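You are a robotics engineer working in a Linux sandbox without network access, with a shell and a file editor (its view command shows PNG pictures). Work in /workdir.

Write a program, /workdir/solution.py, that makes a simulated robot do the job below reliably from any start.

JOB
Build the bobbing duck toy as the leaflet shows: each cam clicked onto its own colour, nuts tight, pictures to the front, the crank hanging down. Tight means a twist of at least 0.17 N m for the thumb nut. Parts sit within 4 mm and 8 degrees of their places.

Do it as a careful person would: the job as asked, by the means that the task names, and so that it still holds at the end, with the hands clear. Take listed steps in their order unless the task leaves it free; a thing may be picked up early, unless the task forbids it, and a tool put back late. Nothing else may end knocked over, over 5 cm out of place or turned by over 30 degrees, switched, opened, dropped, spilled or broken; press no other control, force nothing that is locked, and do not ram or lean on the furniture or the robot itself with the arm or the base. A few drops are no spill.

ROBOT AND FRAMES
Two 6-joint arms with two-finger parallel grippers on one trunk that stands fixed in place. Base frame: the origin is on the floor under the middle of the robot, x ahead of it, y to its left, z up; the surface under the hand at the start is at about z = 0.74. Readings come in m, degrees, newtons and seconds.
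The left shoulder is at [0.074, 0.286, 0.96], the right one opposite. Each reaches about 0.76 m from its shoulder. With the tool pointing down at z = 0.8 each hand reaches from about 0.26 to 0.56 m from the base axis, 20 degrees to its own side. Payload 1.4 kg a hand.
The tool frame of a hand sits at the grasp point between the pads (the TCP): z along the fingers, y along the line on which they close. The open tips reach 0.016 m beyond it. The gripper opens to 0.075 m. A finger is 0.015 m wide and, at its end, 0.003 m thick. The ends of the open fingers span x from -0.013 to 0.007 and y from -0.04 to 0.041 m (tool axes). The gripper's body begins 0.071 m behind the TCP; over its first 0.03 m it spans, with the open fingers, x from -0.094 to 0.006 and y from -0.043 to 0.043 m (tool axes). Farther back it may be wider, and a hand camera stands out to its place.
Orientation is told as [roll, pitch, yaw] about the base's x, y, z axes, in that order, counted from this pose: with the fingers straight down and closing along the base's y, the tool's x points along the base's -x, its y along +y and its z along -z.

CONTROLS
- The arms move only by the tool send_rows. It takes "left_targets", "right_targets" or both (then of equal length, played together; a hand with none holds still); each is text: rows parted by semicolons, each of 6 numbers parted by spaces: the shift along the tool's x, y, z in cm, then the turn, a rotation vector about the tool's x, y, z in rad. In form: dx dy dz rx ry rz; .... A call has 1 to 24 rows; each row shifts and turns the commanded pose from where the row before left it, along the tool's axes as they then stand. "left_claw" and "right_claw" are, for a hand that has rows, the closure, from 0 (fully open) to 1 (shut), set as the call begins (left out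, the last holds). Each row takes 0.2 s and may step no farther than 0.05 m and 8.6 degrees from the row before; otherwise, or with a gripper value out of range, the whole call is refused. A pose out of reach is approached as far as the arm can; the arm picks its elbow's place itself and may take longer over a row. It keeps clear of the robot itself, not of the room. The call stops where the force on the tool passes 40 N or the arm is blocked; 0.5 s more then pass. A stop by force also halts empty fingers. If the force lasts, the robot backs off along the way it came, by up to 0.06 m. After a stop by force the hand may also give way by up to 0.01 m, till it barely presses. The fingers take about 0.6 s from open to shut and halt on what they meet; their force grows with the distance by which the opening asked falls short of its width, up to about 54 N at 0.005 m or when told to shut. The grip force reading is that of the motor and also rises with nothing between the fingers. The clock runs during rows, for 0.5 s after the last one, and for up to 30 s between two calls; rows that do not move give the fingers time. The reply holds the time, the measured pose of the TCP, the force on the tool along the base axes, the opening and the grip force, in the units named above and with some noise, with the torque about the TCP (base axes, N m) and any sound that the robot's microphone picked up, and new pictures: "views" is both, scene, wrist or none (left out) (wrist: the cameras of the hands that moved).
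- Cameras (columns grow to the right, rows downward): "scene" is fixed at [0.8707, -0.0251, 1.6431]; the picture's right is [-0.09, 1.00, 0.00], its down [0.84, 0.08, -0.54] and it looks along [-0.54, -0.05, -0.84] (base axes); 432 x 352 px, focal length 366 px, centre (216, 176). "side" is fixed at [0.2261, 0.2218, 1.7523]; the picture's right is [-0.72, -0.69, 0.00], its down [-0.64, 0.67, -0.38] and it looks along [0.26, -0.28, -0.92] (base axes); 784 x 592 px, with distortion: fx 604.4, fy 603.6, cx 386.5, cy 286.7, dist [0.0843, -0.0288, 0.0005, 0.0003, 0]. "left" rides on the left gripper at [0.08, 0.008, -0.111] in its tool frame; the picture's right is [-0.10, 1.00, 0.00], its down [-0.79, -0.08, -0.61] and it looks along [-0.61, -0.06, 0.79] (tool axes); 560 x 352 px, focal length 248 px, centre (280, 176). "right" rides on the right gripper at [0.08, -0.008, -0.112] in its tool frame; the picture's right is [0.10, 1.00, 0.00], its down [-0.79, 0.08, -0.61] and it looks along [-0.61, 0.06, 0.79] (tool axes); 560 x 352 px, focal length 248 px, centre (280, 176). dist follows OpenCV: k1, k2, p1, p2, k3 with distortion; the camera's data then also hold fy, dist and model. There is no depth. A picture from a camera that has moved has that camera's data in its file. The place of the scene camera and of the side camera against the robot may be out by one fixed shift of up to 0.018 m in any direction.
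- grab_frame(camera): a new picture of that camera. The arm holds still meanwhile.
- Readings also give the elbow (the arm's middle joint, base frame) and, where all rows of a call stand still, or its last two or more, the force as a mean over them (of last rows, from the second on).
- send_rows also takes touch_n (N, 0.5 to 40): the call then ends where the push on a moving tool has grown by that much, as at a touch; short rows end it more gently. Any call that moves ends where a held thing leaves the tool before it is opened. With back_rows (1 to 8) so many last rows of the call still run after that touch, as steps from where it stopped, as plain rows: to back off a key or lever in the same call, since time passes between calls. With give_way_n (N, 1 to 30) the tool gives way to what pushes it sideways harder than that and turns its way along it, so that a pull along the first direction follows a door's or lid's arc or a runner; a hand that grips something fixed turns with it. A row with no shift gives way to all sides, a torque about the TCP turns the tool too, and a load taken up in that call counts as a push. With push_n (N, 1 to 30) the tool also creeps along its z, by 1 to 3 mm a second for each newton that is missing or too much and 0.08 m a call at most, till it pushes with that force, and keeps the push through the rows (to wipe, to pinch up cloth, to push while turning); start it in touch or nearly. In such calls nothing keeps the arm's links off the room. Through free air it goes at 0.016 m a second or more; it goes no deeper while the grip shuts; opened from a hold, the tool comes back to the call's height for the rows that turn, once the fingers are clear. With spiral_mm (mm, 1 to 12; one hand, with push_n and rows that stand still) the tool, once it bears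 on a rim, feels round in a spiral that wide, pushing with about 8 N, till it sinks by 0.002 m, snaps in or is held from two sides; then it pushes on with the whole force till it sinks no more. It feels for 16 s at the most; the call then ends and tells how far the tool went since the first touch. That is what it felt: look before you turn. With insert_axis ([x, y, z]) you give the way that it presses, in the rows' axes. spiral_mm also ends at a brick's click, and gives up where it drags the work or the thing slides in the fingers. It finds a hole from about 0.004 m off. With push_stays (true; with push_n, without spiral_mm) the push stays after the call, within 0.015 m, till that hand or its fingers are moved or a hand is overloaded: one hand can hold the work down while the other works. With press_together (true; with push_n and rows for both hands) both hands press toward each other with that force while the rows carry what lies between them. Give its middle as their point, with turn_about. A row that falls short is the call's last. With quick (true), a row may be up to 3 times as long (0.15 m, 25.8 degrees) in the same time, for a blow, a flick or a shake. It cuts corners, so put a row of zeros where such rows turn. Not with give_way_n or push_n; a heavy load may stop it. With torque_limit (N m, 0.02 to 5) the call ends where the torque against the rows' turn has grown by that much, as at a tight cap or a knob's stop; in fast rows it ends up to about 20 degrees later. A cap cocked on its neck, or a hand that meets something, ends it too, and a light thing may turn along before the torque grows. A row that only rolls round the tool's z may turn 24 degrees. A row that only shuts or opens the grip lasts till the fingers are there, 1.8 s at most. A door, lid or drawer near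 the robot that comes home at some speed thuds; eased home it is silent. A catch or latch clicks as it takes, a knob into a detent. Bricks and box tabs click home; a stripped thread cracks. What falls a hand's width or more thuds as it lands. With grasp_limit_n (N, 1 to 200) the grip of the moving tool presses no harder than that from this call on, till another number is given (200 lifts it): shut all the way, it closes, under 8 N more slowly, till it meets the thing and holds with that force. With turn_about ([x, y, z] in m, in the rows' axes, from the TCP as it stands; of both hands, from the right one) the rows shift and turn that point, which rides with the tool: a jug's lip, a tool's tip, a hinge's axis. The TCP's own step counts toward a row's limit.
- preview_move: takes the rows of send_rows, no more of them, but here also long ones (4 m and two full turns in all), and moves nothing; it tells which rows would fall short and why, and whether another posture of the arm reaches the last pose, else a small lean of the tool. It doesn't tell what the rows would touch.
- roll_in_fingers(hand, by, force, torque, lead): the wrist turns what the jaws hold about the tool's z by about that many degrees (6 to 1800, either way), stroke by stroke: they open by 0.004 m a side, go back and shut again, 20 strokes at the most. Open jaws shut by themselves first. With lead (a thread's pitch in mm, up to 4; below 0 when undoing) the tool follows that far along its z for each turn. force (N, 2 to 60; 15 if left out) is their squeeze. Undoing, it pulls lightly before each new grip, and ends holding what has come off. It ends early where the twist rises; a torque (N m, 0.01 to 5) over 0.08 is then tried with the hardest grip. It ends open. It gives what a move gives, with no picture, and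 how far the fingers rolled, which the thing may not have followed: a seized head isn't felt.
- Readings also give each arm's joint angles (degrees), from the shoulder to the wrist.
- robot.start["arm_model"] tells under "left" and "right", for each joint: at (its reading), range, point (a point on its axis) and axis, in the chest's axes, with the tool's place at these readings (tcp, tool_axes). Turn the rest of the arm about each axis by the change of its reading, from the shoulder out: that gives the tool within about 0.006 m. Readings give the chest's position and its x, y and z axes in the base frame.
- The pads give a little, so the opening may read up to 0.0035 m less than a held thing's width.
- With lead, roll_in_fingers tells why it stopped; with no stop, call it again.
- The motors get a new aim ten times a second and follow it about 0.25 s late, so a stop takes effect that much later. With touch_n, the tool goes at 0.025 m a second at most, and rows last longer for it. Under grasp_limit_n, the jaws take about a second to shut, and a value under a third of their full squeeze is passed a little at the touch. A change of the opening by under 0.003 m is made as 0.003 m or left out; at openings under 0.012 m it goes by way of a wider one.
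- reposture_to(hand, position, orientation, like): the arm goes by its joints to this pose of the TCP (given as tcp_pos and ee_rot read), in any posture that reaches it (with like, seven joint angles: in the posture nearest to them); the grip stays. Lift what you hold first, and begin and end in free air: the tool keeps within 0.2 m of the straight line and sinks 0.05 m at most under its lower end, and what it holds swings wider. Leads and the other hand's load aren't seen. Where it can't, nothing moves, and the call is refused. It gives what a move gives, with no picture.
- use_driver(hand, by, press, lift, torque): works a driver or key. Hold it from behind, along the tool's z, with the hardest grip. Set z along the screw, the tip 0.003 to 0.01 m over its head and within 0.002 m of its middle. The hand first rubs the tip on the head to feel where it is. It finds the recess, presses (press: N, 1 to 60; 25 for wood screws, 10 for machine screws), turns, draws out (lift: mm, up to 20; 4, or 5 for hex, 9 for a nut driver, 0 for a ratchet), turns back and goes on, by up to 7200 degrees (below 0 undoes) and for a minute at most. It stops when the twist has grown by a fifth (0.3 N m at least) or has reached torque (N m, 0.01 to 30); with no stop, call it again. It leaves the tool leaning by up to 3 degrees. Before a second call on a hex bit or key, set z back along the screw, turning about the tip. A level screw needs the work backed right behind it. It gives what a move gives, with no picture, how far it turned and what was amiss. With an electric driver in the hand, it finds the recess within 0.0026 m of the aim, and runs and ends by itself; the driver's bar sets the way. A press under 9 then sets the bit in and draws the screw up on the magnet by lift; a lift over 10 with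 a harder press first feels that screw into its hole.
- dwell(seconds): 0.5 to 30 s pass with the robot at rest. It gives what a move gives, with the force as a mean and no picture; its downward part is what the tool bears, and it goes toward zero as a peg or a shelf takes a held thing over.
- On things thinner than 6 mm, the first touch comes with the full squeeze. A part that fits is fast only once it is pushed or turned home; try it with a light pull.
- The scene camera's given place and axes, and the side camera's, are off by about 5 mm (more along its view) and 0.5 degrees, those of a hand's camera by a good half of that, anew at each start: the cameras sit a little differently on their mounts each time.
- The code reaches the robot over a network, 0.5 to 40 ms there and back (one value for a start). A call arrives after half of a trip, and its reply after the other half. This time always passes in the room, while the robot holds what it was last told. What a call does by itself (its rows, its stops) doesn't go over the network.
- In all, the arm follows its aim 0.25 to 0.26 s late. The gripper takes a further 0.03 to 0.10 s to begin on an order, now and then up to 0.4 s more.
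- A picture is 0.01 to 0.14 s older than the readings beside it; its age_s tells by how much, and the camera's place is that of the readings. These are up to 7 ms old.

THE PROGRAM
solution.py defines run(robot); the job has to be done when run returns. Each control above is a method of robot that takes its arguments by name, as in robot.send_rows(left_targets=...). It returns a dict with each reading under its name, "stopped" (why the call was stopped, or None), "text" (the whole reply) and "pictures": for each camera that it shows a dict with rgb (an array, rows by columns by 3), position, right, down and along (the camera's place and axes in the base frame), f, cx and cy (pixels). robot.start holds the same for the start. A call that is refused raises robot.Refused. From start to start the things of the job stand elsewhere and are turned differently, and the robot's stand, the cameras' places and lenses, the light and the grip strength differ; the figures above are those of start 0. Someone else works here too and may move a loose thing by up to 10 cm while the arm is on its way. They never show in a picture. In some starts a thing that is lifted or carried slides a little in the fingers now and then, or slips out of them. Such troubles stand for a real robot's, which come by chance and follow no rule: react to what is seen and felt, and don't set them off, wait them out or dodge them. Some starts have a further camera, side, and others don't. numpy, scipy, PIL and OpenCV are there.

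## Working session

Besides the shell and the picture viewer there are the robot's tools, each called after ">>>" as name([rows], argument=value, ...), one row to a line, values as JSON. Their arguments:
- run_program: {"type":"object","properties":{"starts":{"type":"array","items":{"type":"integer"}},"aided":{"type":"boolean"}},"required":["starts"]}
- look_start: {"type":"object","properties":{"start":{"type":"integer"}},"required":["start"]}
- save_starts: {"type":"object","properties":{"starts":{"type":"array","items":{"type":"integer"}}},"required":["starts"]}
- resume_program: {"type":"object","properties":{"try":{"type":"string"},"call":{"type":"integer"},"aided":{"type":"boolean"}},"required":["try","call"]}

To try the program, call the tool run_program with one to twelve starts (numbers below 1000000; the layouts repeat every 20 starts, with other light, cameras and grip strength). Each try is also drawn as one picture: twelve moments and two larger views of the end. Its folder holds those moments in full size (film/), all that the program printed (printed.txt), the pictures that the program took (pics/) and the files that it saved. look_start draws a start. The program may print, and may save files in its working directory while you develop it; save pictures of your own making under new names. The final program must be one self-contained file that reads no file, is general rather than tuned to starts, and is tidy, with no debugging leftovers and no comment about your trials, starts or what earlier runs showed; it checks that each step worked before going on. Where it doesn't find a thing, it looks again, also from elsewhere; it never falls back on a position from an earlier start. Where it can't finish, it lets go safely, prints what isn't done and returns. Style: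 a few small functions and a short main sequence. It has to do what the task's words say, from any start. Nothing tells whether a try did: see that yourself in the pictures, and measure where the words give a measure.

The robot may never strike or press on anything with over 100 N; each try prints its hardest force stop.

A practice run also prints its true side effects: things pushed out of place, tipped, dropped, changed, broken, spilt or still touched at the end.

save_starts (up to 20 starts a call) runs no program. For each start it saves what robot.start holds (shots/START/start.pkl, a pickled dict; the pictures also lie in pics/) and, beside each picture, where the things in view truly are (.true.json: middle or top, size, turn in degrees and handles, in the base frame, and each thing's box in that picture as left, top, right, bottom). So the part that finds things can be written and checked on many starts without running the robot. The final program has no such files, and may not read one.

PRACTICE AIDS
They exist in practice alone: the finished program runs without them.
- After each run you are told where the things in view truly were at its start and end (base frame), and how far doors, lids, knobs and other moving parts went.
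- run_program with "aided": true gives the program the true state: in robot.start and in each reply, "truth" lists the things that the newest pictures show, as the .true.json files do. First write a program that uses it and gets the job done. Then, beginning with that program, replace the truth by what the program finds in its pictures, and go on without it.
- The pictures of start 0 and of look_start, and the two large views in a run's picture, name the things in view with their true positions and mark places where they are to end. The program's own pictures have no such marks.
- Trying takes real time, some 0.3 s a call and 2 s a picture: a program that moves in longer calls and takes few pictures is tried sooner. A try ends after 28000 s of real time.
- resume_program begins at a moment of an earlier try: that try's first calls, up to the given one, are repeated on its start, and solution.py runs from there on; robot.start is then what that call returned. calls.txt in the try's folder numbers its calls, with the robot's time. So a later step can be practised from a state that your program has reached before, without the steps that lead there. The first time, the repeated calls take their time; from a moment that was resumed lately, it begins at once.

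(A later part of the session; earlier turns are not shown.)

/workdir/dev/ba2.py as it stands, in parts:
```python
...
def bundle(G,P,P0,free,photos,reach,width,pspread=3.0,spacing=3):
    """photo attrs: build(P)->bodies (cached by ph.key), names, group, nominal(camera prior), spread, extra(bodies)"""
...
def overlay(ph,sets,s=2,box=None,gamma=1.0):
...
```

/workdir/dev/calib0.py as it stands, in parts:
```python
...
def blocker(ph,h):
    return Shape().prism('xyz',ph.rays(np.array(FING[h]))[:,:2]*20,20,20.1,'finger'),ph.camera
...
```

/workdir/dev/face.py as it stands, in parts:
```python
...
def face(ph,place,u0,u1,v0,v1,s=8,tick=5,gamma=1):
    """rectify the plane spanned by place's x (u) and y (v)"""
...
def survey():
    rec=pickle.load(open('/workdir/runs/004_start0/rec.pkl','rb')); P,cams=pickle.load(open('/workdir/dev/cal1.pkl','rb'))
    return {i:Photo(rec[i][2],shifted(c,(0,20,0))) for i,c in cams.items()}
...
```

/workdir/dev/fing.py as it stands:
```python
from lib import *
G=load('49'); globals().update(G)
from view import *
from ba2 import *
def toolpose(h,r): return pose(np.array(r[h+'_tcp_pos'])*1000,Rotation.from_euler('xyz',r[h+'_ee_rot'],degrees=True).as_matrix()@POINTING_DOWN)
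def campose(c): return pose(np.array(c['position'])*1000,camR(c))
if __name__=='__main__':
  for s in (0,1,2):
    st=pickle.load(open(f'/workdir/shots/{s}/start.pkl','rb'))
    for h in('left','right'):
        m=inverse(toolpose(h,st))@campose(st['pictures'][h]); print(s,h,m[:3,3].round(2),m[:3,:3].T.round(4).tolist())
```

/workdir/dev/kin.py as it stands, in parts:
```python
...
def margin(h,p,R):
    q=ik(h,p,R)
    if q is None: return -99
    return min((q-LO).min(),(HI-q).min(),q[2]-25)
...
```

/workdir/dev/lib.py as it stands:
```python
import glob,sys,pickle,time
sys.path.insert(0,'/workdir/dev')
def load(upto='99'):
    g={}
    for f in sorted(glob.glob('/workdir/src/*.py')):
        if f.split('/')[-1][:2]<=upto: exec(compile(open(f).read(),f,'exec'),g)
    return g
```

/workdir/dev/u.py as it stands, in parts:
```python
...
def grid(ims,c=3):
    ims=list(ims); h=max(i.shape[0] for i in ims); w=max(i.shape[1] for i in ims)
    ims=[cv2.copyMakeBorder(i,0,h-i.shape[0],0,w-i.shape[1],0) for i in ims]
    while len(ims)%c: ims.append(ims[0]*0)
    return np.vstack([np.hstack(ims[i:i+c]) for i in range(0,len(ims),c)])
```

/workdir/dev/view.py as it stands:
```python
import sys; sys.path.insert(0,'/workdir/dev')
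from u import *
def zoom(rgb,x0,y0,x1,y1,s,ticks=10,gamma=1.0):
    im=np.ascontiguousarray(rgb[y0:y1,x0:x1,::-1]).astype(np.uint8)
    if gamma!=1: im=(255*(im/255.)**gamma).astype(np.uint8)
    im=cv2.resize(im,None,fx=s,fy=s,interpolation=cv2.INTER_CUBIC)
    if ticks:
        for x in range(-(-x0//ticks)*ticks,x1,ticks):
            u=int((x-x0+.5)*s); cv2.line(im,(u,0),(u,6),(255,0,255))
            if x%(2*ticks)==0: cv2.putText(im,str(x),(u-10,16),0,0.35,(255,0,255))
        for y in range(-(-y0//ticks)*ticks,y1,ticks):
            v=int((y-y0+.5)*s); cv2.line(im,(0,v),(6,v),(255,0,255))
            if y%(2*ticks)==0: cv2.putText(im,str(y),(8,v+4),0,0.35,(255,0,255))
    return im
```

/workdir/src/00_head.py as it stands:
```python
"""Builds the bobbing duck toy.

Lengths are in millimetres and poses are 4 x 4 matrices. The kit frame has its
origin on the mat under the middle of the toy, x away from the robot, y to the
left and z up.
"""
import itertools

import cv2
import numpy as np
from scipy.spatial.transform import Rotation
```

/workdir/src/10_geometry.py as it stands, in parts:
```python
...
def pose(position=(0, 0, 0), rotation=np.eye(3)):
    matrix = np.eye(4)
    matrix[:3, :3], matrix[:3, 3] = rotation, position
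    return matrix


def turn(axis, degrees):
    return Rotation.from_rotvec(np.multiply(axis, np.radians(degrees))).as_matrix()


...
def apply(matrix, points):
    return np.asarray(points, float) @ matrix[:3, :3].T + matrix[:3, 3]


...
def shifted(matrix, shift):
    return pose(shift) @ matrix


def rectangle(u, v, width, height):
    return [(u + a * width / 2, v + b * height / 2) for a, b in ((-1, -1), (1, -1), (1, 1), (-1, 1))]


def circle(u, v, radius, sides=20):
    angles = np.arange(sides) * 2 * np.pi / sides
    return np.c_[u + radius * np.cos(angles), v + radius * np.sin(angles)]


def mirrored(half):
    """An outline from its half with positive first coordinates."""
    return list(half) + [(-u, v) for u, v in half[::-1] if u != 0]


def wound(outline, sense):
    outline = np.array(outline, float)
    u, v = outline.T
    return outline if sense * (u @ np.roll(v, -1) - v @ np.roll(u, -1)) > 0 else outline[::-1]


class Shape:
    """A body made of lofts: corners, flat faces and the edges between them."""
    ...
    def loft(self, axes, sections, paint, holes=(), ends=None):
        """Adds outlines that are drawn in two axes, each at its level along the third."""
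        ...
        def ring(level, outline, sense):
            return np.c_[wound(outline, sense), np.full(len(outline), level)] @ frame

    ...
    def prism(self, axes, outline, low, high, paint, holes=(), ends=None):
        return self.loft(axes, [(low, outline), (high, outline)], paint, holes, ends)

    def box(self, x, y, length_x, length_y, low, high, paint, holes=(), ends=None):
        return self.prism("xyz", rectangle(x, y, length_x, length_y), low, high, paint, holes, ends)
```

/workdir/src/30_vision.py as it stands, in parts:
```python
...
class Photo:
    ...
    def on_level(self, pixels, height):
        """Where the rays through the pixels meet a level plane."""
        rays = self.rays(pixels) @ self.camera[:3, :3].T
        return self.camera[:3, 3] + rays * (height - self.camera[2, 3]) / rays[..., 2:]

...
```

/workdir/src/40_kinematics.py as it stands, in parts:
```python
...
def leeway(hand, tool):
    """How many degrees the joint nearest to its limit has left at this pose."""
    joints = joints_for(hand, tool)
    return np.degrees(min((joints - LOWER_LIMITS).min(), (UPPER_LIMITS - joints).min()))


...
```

View /workdir/tmp/m.png

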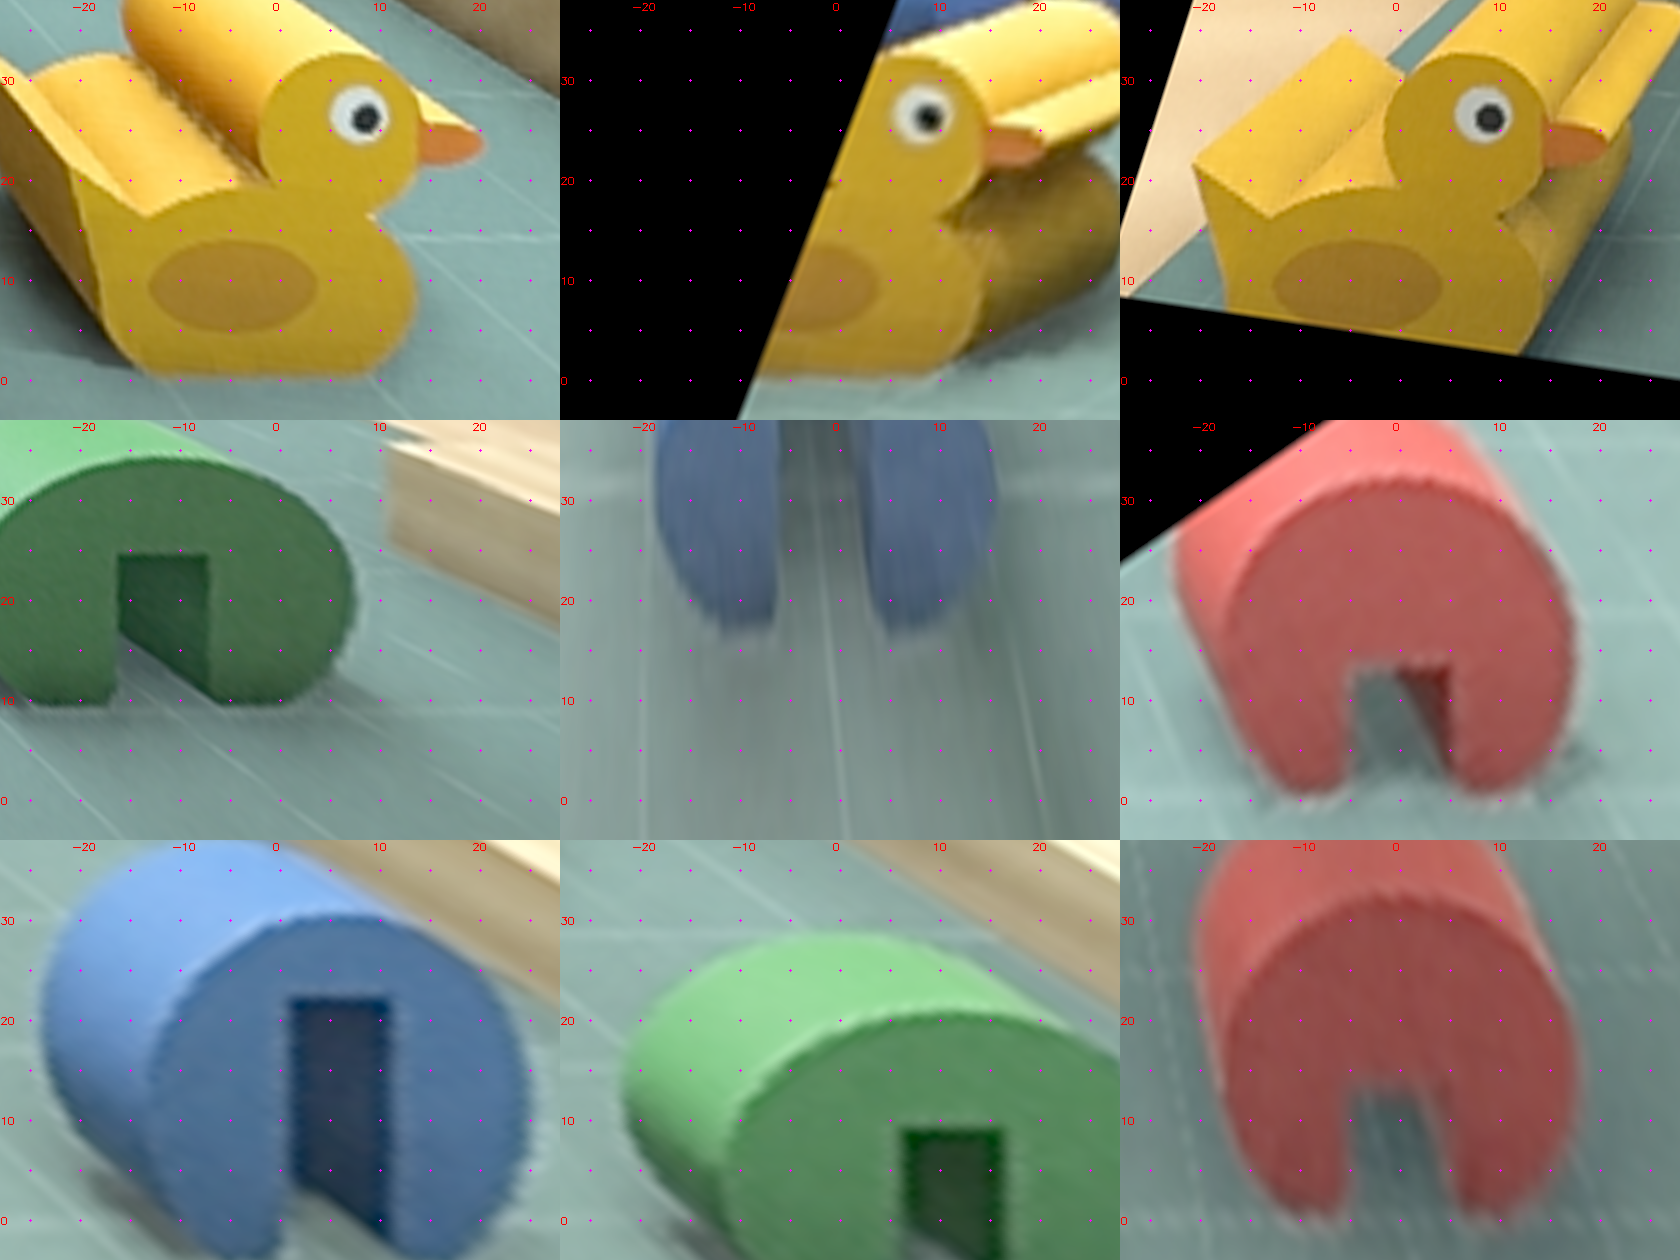

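```bash
cd /workdir/dev; cat > parts1.py <<'E'
from face import *
from ba2 import *
import calib0
S=survey()
P0c=pickle.load(open('cal1.pkl','rb'))[0]
P=dict(ra=18,rb=18,rc=14,rs=13.5,rx=50,ry=-335,rt=10,ba=18,bb=18,bc=14,bs=24,bx=50,by=-270,bt=10,ga=22,gb=15,gc=12,gs=17,gx=50,gy=-205,gt=10,sw=10.2,sc=1,
 nr=12,nh=9,nb=3,n0x=-135,n0y=-230,n1x=-135,n1y=-310,n0a=0,n1a=0,
 sx=120,sy=15,sz=40,sr=7,sj=5,sl=95,sq=5,sg=5.3,ss=45,se=110,w0=106,w1=114,wr=8,wd=22,hr=6.5,he=141,cn=5.4,cc=8,cd=3,ch=46)
def cam(a,b,c,s,t,paint):
    w=P_['sw']/2; a0=-np.arcsin(c/b)
    half=[(a*np.cos(x),c+b*np.sin(x)) for x in np.linspace(a0,np.pi/2,12)]; half[-1]=(0,half[-1][1])
    return Shape().prism('zxy',[(v,u) for u,v in mirrored([(w,s),(w,P_['sc']*2),(w+P_['sc'],0)]+half)],-t/2,t/2,paint)
def build(Q):
    global P_; P_=Q; q=type('q',(),Q); B={}
    for k,n in zip('rbg',('red','blue','green')): B[n]=(cam(*[Q[k+c] for c in 'abcst'],n),pose((Q[k+'x'],Q[k+'y'],0)))
    for i in '01': B['nut'+i]=(Shape().prism('xyz',circle(0,0,q.nr,12),0,q.nh,'brass',[circle(0,0,q.nb,12)]),pose((Q['n'+i+'x'],Q['n'+i+'y'],0),turn(Z,Q['n'+i+'a']*5)))
    s=Shape(); ys=[-q.sl,-q.ss-q.sg,-q.ss+q.sg,-q.sg,q.sg,q.ss-q.sg,q.ss+q.sg,q.sl]
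    for i in range(0,8,2): s.prism('zxy',circle(0,0,q.sr),ys[i],ys[i+1],'wood')
    for i,n in zip((1,3,5),('blue','green','red')): s.prism('zxy',rectangle(0,0,2*q.sq,2*q.sq),ys[i],ys[i+1],n)
    s.prism('zxy',circle(0,0,q.sj),q.sl,q.se,'wood').prism('zxy',circle(0,0,q.sj),-q.w0,-q.sl,'wood')
    c=circle(0,0,q.wr); s.prism('zxy',[(z-(q.wd if z<0 else 0),x) for z,x in circle(0,0,q.wr,18)],-q.w1,-q.w0,'wood').prism('zxy',circle(-q.wd,0,q.hr),-q.he,-q.w1,'red')
    B['shaft']=(s,pose((q.sx,q.sy,q.sz)))
    s=Shape()
    for y in(115,-85): s.prism('zxy',[(v,u) for u,v in mirrored([(16,0),(16,q.ch),(q.cc,q.ch),(q.cn,q.ch-q.cd),(q.cn,35)])],y-4.5,y+4.5,'wood')
    B['cradle']=(s,pose((120,0,0)))
    return B
B0={k:(s,shifted(p,(0,20,0))) for k,(s,p) in calib0.build(P0c).items() if k in('mat','deck','base','studs','rod0','rod1','rod2')}
B0['rk']=(Shape().box(125,-270,26,170,0,15,'wood'),pose())
rec=pickle.load(open('/workdir/runs/004_start0/rec.pkl','rb'))
phs=[]
for i in (0,1,2,3,4,5,6,7,8,11,14,15,16,17,18,19,23,28,33,34,35,36):
    ph=S[i]; ph.i=i; ph.build=build; ph.key=0; ph.names=list(build(P)); ph.group=i; ph.nominal=ph.camera.copy(); ph.spread=np.r_[[.2]*3,[.001]*3]
    ph.extra=dict(B0,finger=calib0.blocker(ph,rec[i][0])); phs.append(ph)
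if __name__=='__main__':
    for i,n in ((1,(452,76)),(1,(212,66)),(1,(352,76))): print(S[1].on_level(np.array(n),9))
    P['n0x'],P['n0y']=S[1].on_level(np.array((352,76)),9)[:2]; P['n1x'],P['n1y']=S[1].on_level(np.array((212,66)),9)[:2]
    P0=dict(P)
    for reach,w in [(12,(5,3)),(8,(3,2)),(6,(2,1.2)),(4,(1.5,1)),(3,(1,.6)),(3,(1,.6))]:
        st,sd=bundle(G,P,P0,list(P),phs,reach,w,3.0,2); print(st.mean(0))
    print(' '.join(f'{k}={P[k]:.2f}({sd[k]:.2f})' for k in P))
    pickle.dump(P,open('parts1.pkl','wb'))
    ims=[overlay(S[5],[S[5].e],3,(130,0,530,150)),overlay(S[14],[S[14].e],2.2,(10,0,555,120)),overlay(S[11],[S[11].e],3,(160,0,560,110)),overlay(S[17],[S[17].e],3,(0,100,400,220)),overlay(S[1],[S[1].e],3,(100,30,500,110))]
    cv2.imwrite('/workdir/tmp/m.png',np.vstack([i[:,:1190] for i in ims]))
E
time python3 parts1.py
```

```text
[-137.863 -160.724    9.   ]
[-133.8388 -306.3506    9.    ]
[-133.726  -223.1855    9.    ]
[0.7815 1.3625]
[0.8198 0.8205]
[0.8359 0.5528]
[0.8453 0.4814]
[0.8447 0.3307]
[0.8435 0.3277]
ra=17.73(0.17) rb=17.84(0.20) rc=14.42(0.23) rs=13.61(0.81) rx=49.95(0.20) ry=-335.03(0.14) rt=10.08(0.11) ba=18.79(0.16) bb=19.02(0.22) bc=15.54(0.21) bs=23.97(2.65) bx=49.90(0.15) by=-270.05(0.08) bt=10.19(0.10) ga=21.98(0.10) gb=15.83(0.15) gc=12.33(0.15) gs=17.48(0.67) gx=50.00(0.11) gy=-205.12(0.09) gt=9.74(0.12) sw=10.51(0.39) sc=1.34(0.29) nr=12.59(0.05) nh=13.96(0.16) nb=3.01(0.09) n0x=-134.95(0.12) n0y=-225.10(0.12) n1x=-134.97(0.13) n1y=-305.03(0.13) n0a=0.03(0.41) n1a=-0.05(0.42) sx=119.81(0.07) sy=15.00(0.06) sz=40.24(0.09) sr=6.82(0.03) sj=5.01(0.08) sl=94.66(0.13) sq=4.94(0.03) sg=5.60(0.04) ss=45.02(0.05) se=110.04(0.23) w0=109.79(0.13) w1=117.17(0.10) wr=7.80(0.09) wd=21.83(0.10) hr=6.65(0.06) he=141.11(0.14) cn=5.43(0.09) cc=5.42(0.11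) cd=-0.04(0.11) ch=45.96(0.09)
real	0m9.407s
user	0m10.031s
sys	0m0.337s
```

View /workdir/tmp/m.png

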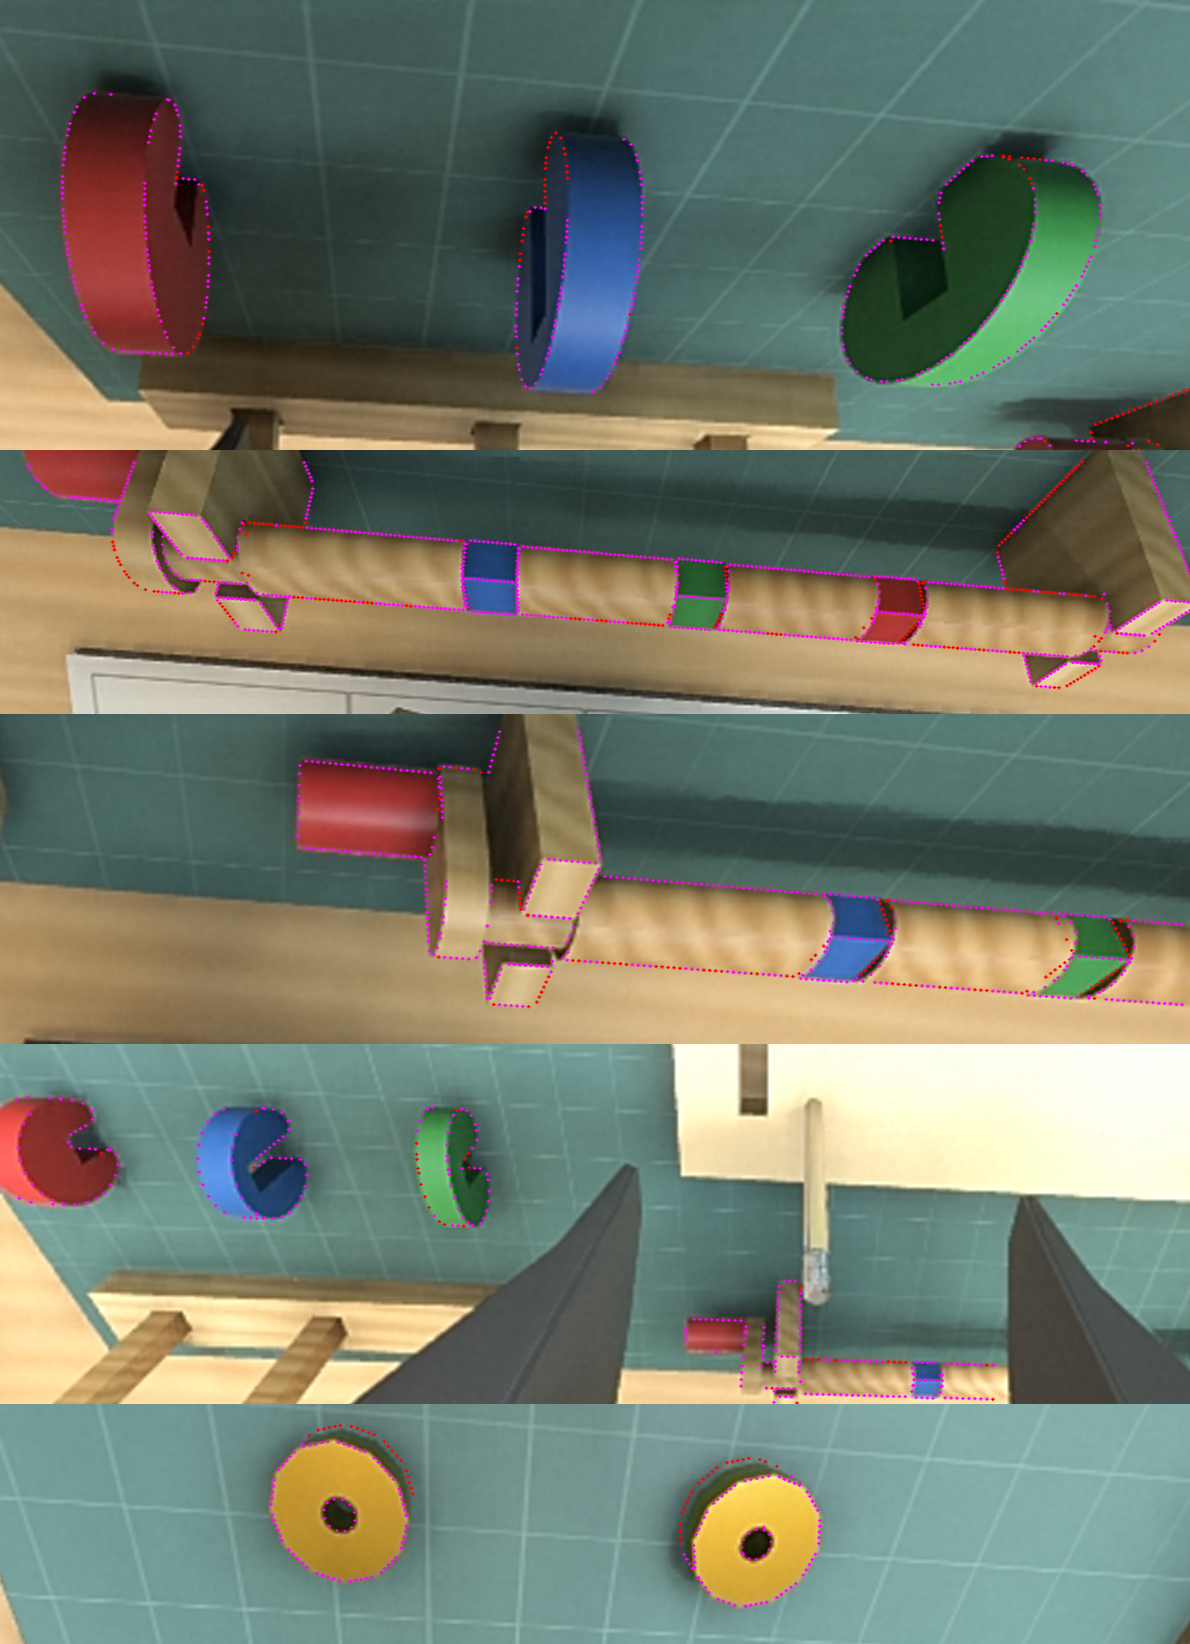

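```bash
cd /workdir
python3 - <<'E'
s=open('/workdir/src/10_geometry.py').read()
s=s.replace("return np.c_[wound(outline, sense), np.full(len(outline), level)] @ frame","return np.c_[wound(outline, sense * np.linalg.det(frame)), np.full(len(outline), level)] @ frame")
s=s.replace('''def circle(u, v, radius, sides=20):
    angles = np.arange(sides) * 2 * np.pi / sides
    return np.c_[u + radius * np.cos(angles), v + radius * np.sin(angles)]
''','''def arc(u, v, radii, first, last, count):
    angles = np.radians(np.linspace(first, last, count))
    return [tuple(point) for point in np.c_[np.cos(angles), np.sin(angles)] * radii + (u, v)]


def circle(u, v, radius, sides=20):
    return arc(u, v, radius, 0, 360, sides + 1)[:-1]
''')
s=s.replace("for u, v in half[::-1] if u != 0]","for u, v in half[::-1] if u > 1e-6]")
s+='''
    def cloud(self, spacing):
        """Points all over the four-cornered faces."""
        points = [self.corners]
        for loop in (loops[0] for loops in self.loops if len(loops[0]) == 4):
            a, b, c, d = self.corners[loop]
            lengths = np.linalg.norm([[b - a, c - d], [d - a, c - b]], axis=2).max(1)
            s, t = (grid.reshape(-1, 1) for grid in np.meshgrid(*(np.linspace(0, 1, int(n / spacing) + 2) for n in lengths)))
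            points.append((a + (b - a) * s) * (1 - t) + (d + (c - d) * s) * t)
        points = np.concatenate(points)
        return points[np.unique(np.round(points / spacing * 2), axis=0, return_index=True)[1]]
'''
open('/workdir/src/10_geometry.py','w').write(s)
s=open('/workdir/src/00_head.py').read()
s=s.replace("import itertools\n","import functools\nimport itertools\n")
open('/workdir/src/00_head.py','w').write(s)
E
cat > src/20_model.py <<'E'
# ----------------------------------------------------------------- the things

MAT_HEIGHT = 749.0
MAT_X, MAT_Y = (-180, 160), (-380, 380)
GRID_LINES = np.array([((x, MAT_Y[0], 0), (x, MAT_Y[1], 0)) for x in range(-170, 160, 20)]
                      + [((MAT_X[0], y, 0), (MAT_X[1], y, 0)) for y in range(-370, 380, 20)], float).swapaxes(0, 1)
STUDS = ((16, 80), (16, -80))
SEATS = {"red": 45, "green": 0, "blue": -45}
CAMS = {"red": ((17.9, 17.9), 6.0, 14.4), "green": ((22.0, 15.9), 0.0, 12.3), "blue": ((18.9, 18.9), -5.0, 15.5)}
BASE_TOP, AXLE, DECK_BOTTOM, DECK_TOP, STUD_TOP = 18.0, 54.0, 88.0, 104.0, 111.0
RACK_TOP, TAB, ROD_LENGTH, SOCKET = 15.0, 13.0, 78.0, 10.0
QUARTER = pose(rotation=turn(Z, 90))
FINGER_SECTIONS = ((-62, -89, 3, 24.5), (-49.8, -65.2, 2, 23.8), (-40, -51.2, 1.7, 20), (-26, -40.4, 1.4, 14.05),
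                   (-10.4, -28.1, 0.8, 7.55), (3, -16.3, 0, 5.2), (16, -4.3, 0, 2.8))
FULL_OPENING, PAD = 75.1, np.array([0.0, 0.0, 9.0])


def finger_shape(side):
    return Shape().loft("xyz", [(z, [(x, side * y) for x, y in ((heel, inner), (6.1, inner), (6.1, outer), (heel, outer))])
                                for z, heel, inner, outer in FINGER_SECTIONS], "finger")


FINGERS = {side: finger_shape(side) for side in (1, -1)}
PALM = Shape().box(-44, 0, 100, 90, -92, -62, "finger").box(-44, 0, 60, 60, -150, -92, "finger")
WRIST = Shape().box(-44, 0, 90, 90, -260, -150, "finger").box(28, 0, 84, 24, -130, -118, "finger")
WRIST.box(89, 0, 38, 48, -140, -101, "finger")


def racks_shape():
    shape = Shape().box(125, 270, 26, 190, 0, RACK_TOP, "wood").box(125, -270, 26, 170, 0, RACK_TOP, "wood")
    for x in (-80, -10, 55):
        shape.box(x, 270, 22, 190, 0, RACK_TOP, "wood")
    fork = np.add(mirrored([(16, 0), (16, 46), (5.4, 46), (5.4, 35)]), (120, 0))
    for y in (115, -85):
        shape.prism("xzy", fork, y - 4.5, y + 4.5, "wood")
    return shape


def base_shape():
    shape = Shape().box(5, 0, 80, 250, 0, BASE_TOP, "wood", [rectangle(0, y, 41, 9.3) for y in (100, -100)])
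    slots = [rectangle(-48, y, 4.5, length) for y, length in ((0, 23), (72, 14), (-72, 14))]
    shape.box(-48.5, 0, 27, 250, 0, BASE_TOP, "wood", slots, ("wood", "grass"))
    for stud in STUDS:
        shape.prism("xyz", circle(*stud, 3, 12), BASE_TOP, STUD_TOP, "steel")
    return shape


def cheek_shape():
    half = [(20, -TAB), (20, 0), (29, 0), (29, 70), (8.3, 70), (5.35, 66), (5.35, 31)]
    return Shape().prism("xzy", mirrored(half), -4.5, 4.5, "wood")


def shaft_shape():
    shape = Shape()
    for low, high in ((-94.7, -50.6), (-39.4, -5.6), (5.6, 39.4), (50.6, 94.7)):
        shape.prism("xzy", circle(0, 0, 6.9), low, high, "wood")
    for colour, y in SEATS.items():
        shape.prism("xzy", rectangle(0, 0, 10, 10), y - 5.6, y + 5.6, colour)
    shape.prism("xzy", circle(0, 0, 5), 94.7, 110, "wood").prism("xzy", circle(0, 0, 5), -110, -94.7, "wood")
    shape.prism("xzy", arc(0, 0, 7.9, 0, 180, 9) + arc(0, -22, 7.9, 180, 360, 9), -117, -110, "wood")
    return shape.prism("xzy", circle(0, -22, 6.7), -141, -117, "red")


def cam_shape(colour):
    radii, middle, foot = CAMS[colour]
    rim = arc(0, middle, radii, -np.degrees(np.arcsin(foot / radii[1])), 90, 12)
    slot = [(5.25, 5.1), (5.25, middle - foot + 2), (6.5, middle - foot)]
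    return Shape().prism("xzy", mirrored(slot + rim), -5, 5, colour)


def deck_shape():
    holes = [circle(*stud, 3.65, 12) for stud in STUDS] + [rectangle(0, y, 11, 11) for y in SEATS.values()]
    holes += [rectangle(19, 0, 4.6, 51.2), rectangle(-19, 0, 4.6, 37.3)]
    return Shape().box(0, 0, 58, 224, 0, DECK_TOP - DECK_BOTTOM, "wood", holes, ("wood", "pond"))


def nut_shape():
    return Shape().prism("xyz", circle(0, 0, 12.6, 12), 0, 14, "brass", [circle(0, 0, 3, 12)])


def card_shape(half, tab, paint):
    outline = mirrored([(tab / 2, -TAB), (tab / 2, 0)] + half)
    return Shape().prism("yzx", outline, -2, 2, "card", ends=(paint, "card"))


def wave_shape(length, height, teeth, tab, paint):
    crest = [(length / 2 * (1 - i / teeth), height - 5 * (i % 2)) for i in range(teeth + 1)]
    return card_shape([(length / 2, 0)] + crest, tab, paint)


def frog_shape():
    half = [(22, 0), (23, 4), (21, 7), (16.5, 8), (16, 17), (14, 24)] + arc(8.5, 27.5, 5.5, -10, 170, 6) + [(0, 27.5)]
    return card_shape(half, 22, "leaf")


def bulrush_shape():
    side = [(13, 0), (15, 31), (13, 39)] + arc(10.3, 49, (4, 8.5), -45, 225, 8) + [(5, 31), (3, 56)]
    return card_shape(side + arc(0, 63, (4, 8.5), -35, 90, 4), 13, "leaf")


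def rod_shape():
    return Shape().box(0, 0, 10, 10, 0, ROD_LENGTH, "wood")


def duck_shape():
    breast = [(11, 0), (14.5, 3.5), (15.8, 8.5), (14.7, 13), (11.5, 16.5), (14.3, 18.8), (16, 21.4)]
    head = [(20.5, 22), (22.5, 23.6), (20.5, 25.2)] + arc(8.3, 24.4, 8.2, 10, 215, 10)
    back = [(-4, 18.8), (-11, 16.3), (-18.6, 21.7), (-15.3, 6.5), (-13.8, 3), (-11, 0)]
    return Shape().prism("yzx", breast + head + back, -8.5, 8.5, "yellow")


class Body:
    """A thing in the room; its pose is None as long as it has not been found."""

    def __init__(self, name, shape, place=None):
        self.name, self.shape, self.pose = name, shape, place


class Part(Body):
    """A part of the toy: its place on the base, how far it slides in, and where it can be held."""

    def __init__(self, name, shape, goal, depth, grips, turns=1, rack=None):
        super().__init__(name, shape, rack)
        self.kind = name.split()[-1]
        self.goal, self.depth, self.grips = pose(goal), depth, grips
        self.symmetries = [pose(rotation=turn(Z, 360 * i / turns)) for i in range(turns)]
        self.mounted = False


def kit_parts():
    """The parts in the order of the leaflet. A grip is a point, a closing direction and a width."""
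    cheek_grips = [((0, 0, z), X, 58) for z in (58, 45)] + [((x, 0, 58), Y, 9) for x in (17, -17)]
    parts = [Part(f"{side} cheek", cheek_shape(), (0, 100 * sign, BASE_TOP), TAB, cheek_grips, 2,
                  pose((125, 270 + 50 * sign, RACK_TOP)) @ QUARTER) for side, sign in (("right", -1), ("left", 1))]
    shaft_grips = [((0, y, 0), turn(Y, lean) @ X, 13.8) for y in (-22, 22) for lean in (0, -15, -30)]
    parts.append(Part("crank shaft", shaft_shape(), (0, 0, AXLE), 39, shaft_grips, 1, pose((120, 15, 40))))
    for colour, y in SEATS.items():
        radii, middle, foot = CAMS[colour]
        grips = [((0, 0, max(middle + 0.5 * radii[1], 11)), Y, 10), ((0, 0, middle), X, 2 * radii[0])]
        parts.append(Part(f"{colour} cam", cam_shape(colour), (0, y, AXLE), 7 + foot - middle, grips, 2))
    parts.append(Part("pond deck", deck_shape(), (0, 0, DECK_BOTTOM), STUD_TOP - DECK_BOTTOM, [((0, 0, 10), X, 58)], 1,
                      pose((-135, 0, 0))))
    nut_grips = [((0, 0, 10), turn(Z, 15 + 30 * i) @ X, 24.3) for i in range(6)]
    for side, stud in zip(("left", "right"), STUDS):
        parts.append(Part(f"{side} nut", nut_shape(), (*stud, DECK_TOP), STUD_TOP - DECK_TOP, nut_grips, 12))
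    for paint, x, rack, length, height, teeth, tab in (("teal", -19, -10, 150, 19, 7, 36), ("navy", 19, 55, 112, 30, 5, 50)):
        parts.append(Part(f"{paint} wave", wave_shape(length, height, teeth, tab, paint), (x, 0, DECK_TOP), TAB,
                          [((0, 0, height - 10), X, 4)], 1, pose((rack, 290, RACK_TOP))))
    feet = {colour: AXLE + middle + radii[1] for colour, (radii, middle, _) in CAMS.items()}
    rod_grips = [((0, 0, ROD_LENGTH - 12), axis, 10) for axis in (X, Y)]
    for (colour, y), rack in zip(SEATS.items(), (-210, -270, -330)):
        parts.append(Part(f"{colour} cam's rod", rod_shape(), (0, y, feet[colour]), DECK_TOP - feet[colour], rod_grips, 4,
                          pose((125, rack, 1))))
    for colour, y in SEATS.items():
        parts.append(Part(f"{colour} cam's duck", duck_shape(), (0, y, feet[colour] + ROD_LENGTH - SOCKET), SOCKET,
                          [((0, 0, 12), X, 17)]))
    frog_grips = [((0, 0, 22), X, 4), ((0, 0, 15), Y, 32)]
    parts.append(Part("card frog", frog_shape(), (-48, 0, BASE_TOP), TAB, frog_grips, 1, pose((-80, 270, RACK_TOP))))
    rush_grips = [((0, 0, 63), X, 4), ((0, 0, 31), Y, 30), ((0, 0, 49), Y, 28.6)]
    for side, sign in (("right", -1), ("left", 1)):
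        parts.append(Part(f"{side} bulrush", bulrush_shape(), (-48, 72 * sign, BASE_TOP), TAB, rush_grips, 1,
                          pose((-80, 270 + 65 * sign, RACK_TOP))))
    return parts
E
cat > src/50_planning.py <<'E'
# ------------------------------------------------------------------ planning

MAP_CORNER, MAP_SIZE = np.array([-400, -600]), (800, 1200)
MARGINS = (0, 1, 2, 3, 5, 8, 12, 18)


@functools.lru_cache(maxsize=None)
def gripper_cloud(opening):
    fingers = [FINGERS[side].cloud(4) + side * opening / 2 * Y for side in FINGERS]
    return np.concatenate(fingers + [PALM.cloud(7), WRIST.cloud(9)])


def upward_faces(bodies):
    """The faces that look up, from the lowest to the highest: height, outline on the map and paint."""
    faces = []
    for body in bodies:
        corners = apply(body.pose, body.shape.corners)
        for i in np.flatnonzero(body.shape.normals @ body.pose[2, :3] > 0.05):
            loop = corners[body.shape.loops[i][0]]
            outline = np.round((loop[:, :2] - MAP_CORNER)[:, ::-1] * 16).astype(np.int32)
            faces.append((loop[:, 2].max(), outline, body.shape.paints[i]))
    return sorted(faces, key=lambda face: face[0])


class Relief:
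    """The height of whatever stands on the table, to keep a hand that comes from above clear of it."""

    def __init__(self, bodies):
        heights = np.zeros(MAP_SIZE, np.float32)
        for height, outline, _ in upward_faces(bodies):
            cv2.fillPoly(heights, [outline], float(height), shift=4)
        self.layers = {margin: cv2.dilate(heights, cv2.getStructuringElement(cv2.MORPH_ELLIPSE, (2 * margin + 1,) * 2))
                       + margin for margin in MARGINS}

    def shortfall(self, points, margin):
        """How much higher the points would have to be to keep that margin."""
        i, j = np.round(points[:, :2] - MAP_CORNER).astype(int).clip(0, np.subtract(MAP_SIZE, 1)).T
        return (self.layers[margin][i, j] - points[:, 2]).max()

    def clearance(self, points):
        kept = list(itertools.takewhile(lambda margin: self.shortfall(points, margin) <= 0, MARGINS))
        return kept[-1] if kept else -1


def grasps(part):
    """All the ways to hold a part: the tool's pose in the part's frame, and the width."""
    for (point, closing, width), sign, angle in itertools.product(part.grips, (1, -1), range(-180, 180, 10)):
        across = sign * np.array(closing, float)
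        along = turn(across, angle) @ (across * across[2] - Z)
        along /= np.linalg.norm(along)
        yield pose(point, np.c_[np.cross(across, along), across, along]) @ pose(-PAD), width
E
cat > dev/feas.py <<'E'
from lib import *
G=load('59'); globals().update(G)
np.set_printoptions(precision=1,suppress=True,linewidth=200)
def world():
    parts=kit_parts(); B={p.name:p for p in parts}
    for c,y in(('red',-335),('blue',-270),('green',-205)): B[c+' cam'].pose=pose((50,y,CAMS[c][2]-CAMS[c][1]))
    B['left nut'].pose=pose((-135,-225,0)); B['right nut'].pose=pose((-135,-305,0))
    for c,y in zip(SEATS,(-200,-270,-340)): B[c+" cam's duck"].pose=pose((-35,y,0))
    return parts,[Body('racks',racks_shape(),np.eye(4)),Body('base',base_shape(),np.eye(4))]
parts,fixed=world()
centres=[(359,-110),(359,-60),(359,90),(409,-60),(409,40),(459,-60),(459,-10)]
print(centres)
for p in parts:
    r0=Relief(fixed+parts); start=p.pose; p.pose=p.goal; r1=Relief(fixed+parts)
    C=[]
    for g,w in grasps(p):
        if (start@g)[2,2]>-.45: continue
        c0=r0.clearance(apply(start@g,gripper_cloud(min(75,w+14))))
        if c0<2: continue
        for s in p.symmetries[:4] if p.kind!='nut' else p.symmetries:
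            c1=r1.clearance(apply(p.goal@s@g,gripper_cloud(min(75,w+6))))
            if c1>=1: C.append((g,w,s,c0,c1))
    out=[]
    for c in centres:
        K=pose((*c,749)); best=(-99,)
        for h in SIDE:
            for g,w,s,c0,c1 in C:
                l=min(leeway(h,K@shifted(t,(0,0,z))) for t,up in((start@g,25),(p.goal@s@g,p.depth+8)) for z in(0,up))
                tilt=np.degrees(np.arccos(-(start@g)[2,2]))
                sc=min(l,10)-tilt*.02
                if sc>best[0]: best=(sc,h[0],round(l),round(w),round(tilt),c0,c1)
        out.append('%s L%3d w%2d t%2d c%d/%d'%best[1:] if len(best)>1 else 'none')
    print('%-16s'%p.name,' | '.join(out))
E
cd dev; time python3 feas.py
```

```text
[(359, -110), (359, -60), (359, 90), (409, -60), (409, 40), (459, -60), (459, -10)]
right cheek      l L 35 w58 t40 c5/2 | l L 10 w58 t20 c5/2 | l L 17 w58 t 0 c5/2 | l L 12 w58 t30 c5/2 | l L 14 w58 t10 c5/2 | l L 10 w58 t40 c5/2 | l L 13 w58 t30 c5/2
left cheek       l L 15 w58 t 0 c5/2 | l L 17 w58 t 0 c5/2 | l L 14 w58 t 0 c5/2 | l L 25 w58 t10 c5/2 | l L 24 w58 t10 c5/2 | l L 31 w58 t20 c5/2 | l L 32 w58 t20 c5/2
crank shaft      r L 22 w14 t 0 c5/2 | r L 14 w14 t 0 c5/2 | l L 23 w14 t 0 c5/2 | r L 21 w14 t20 c5/2 | l L 22 w14 t20 c5/2 | l L-11 w14 t 0 c5/2 | l L -2 w14 t50 c5/1
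red cam          r L 28 w10 t 0 c3/1 | r L 23 w10 t 0 c3/1 | r L 12 w36 t20 c5/2 | r L 14 w10 t 0 c3/1 | r L 21 w36 t20 c5/2 | r L 20 w36 t10 c5/2 | r L 26 w36 t20 c5/2
green cam        r L 34 w44 t 0 c5/2 | r L 26 w44 t 0 c5/2 | r L 22 w44 t10 c3/2 | r L 24 w44 t 0 c5/2 | r L 22 w44 t10 c3/2 | r L 15 w44 t 0 c5/2 | r L 16 w44 t10 c3/2
blue cam         r L 36 w38 t 0 c5/2 | r L 33 w38 t 0 c5/2 | r L 13 w38 t 0 c5/2 | r L 28 w38 t 0 c5/2 | r L 15 w38 t 0 c5/2 | r L 21 w38 t 0 c5/2 | r L 14 w38 t 0 c5/2
pond deck        r L 25 w58 t 0 c3/2 | r L 21 w58 t 0 c3/2 | l L 23 w58 t 0 c3/2 | r L 15 w58 t 0 c3/2 | l L 12 w58 t 0 c3/2 | r L 16 w58 t10 c2/2 | r L  8 w58 t10 c2/2
left nut         r L 19 w24 t 0 c3/2 | r L 15 w24 t 0 c3/2 | l L 17 w24 t 0 c3/1 | r L 11 w24 t10 c2/1 | l L 11 w24 t10 c2/2 | r L  7 w24 t10 c2/1 | l L-11 w24 t 0 c3/1
right nut        r L 28 w24 t 0 c3/1 | r L 20 w24 t 0 c3/1 | r L 16 w24 t 0 c3/2 | r L 23 w24 t 0 c3/1 | r L 13 w24 t 0 c3/2 | r L 16 w24 t 0 c3/1 | r L 13 w24 t 0 c3/1
teal wave        l L-11 w 4 t 0 c2/2 | l L  2 w 4 t 0 c2/2 | l L 18 w 4 t 0 c2/2 | l L-11 w 4 t 0 c2/2 | l L 14 w 4 t 0 c2/2 | l L-11 w 4 t 0 c2/2 | l L-10 w 4 t 0 c2/2
navy wave        l L 18 w 4 t20 c5/2 | l L 10 w 4 t10 c5/2 | l L 18 w 4 t 0 c5/2 | l L 16 w 4 t20 c5/2 | l L 16 w 4 t10 c5/2 | l L 24 w 4 t40 c5/2 | l L 21 w 4 t30 c5/2
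red cam's rod    r L 11 w10 t 0 c5/2 | r L 17 w10 t10 c5/2 | r L 29 w10 t30 c5/2 | r L 10 w10 t10 c5/2 | r L 23 w10 t30 c5/2 | r L 19 w10 t20 c5/2 | r L 27 w10 t30 c5/2
green cam's rod  r L 13 w10 t 0 c5/2 | r L 10 w10 t 0 c5/2 | r L 18 w10 t20 c5/2 | r L 16 w10 t10 c5/2 | r L 15 w10 t20 c5/2 | r L 25 w10 t20 c5/2 | r L 18 w10 t20 c5/2
blue cam's rod   r L 15 w10 t 0 c5/2 | r L 13 w10 t 0 c5/2 | r L 14 w10 t20 c5/2 | r L 16 w10 t10 c5/2 | r L 14 w10 t20 c5/2 | r L 28 w10 t20 c5/2 | r L 24 w10 t20 c5/2
red cam's duck   r L 20 w17 t10 c3/2 | r L 17 w17 t10 c3/2 | r L 29 w17 t30 c2/2 | r L 21 w17 t20 c3/2 | r L 26 w17 t30 c2/2 | r L 11 w17 t20 c3/2 | r L 20 w17 t30 c2/2
green cam's duck r L 16 w17 t 0 c5/2 | r L 13 w17 t 0 c5/2 | l L 22 w17 t20 c3/2 | r L 16 w17 t10 c3/2 | r L 18 w17 t20 c3/2 | r L 17 w17 t20 c3/2 | r L 13 w17 t20 c3/2
blue cam's duck  r L 11 w17 t10 c3/2 | r L 13 w17 t 0 c5/2 | r L 12 w17 t10 c3/2 | r L 12 w17 t 0 c5/2 | r L 11 w17 t10 c3/2 | r L 11 w17 t10 c3/2 | r L 14 w17 t20 c3/2
card frog        none | none | none | none | none | none | none
right bulrush    l L 16 w29 t30 c5/1 | l L 25 w29 t30 c5/1 | l L 26 w 4 t 0 c5/1 | l L 33 w29 t30 c5/1 | l L 13 w 4 t 0 c5/1 | l L 19 w29 t30 c5/1 | l L 37 w29 t30 c5/1
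left bulrush     r L 13 w30 t50 c5/2 | l L  1 w29 t40 c5/1 | l L 10 w 4 t10 c5/1 | l L 11 w29 t40 c5/1 | l L 12 w30 t40 c5/2 | l L 19 w30 t40 c5/2 | l L 19 w30 t40 c5/2
real	0m13.566s
user	0m13.353s
sys	0m0.171s
```

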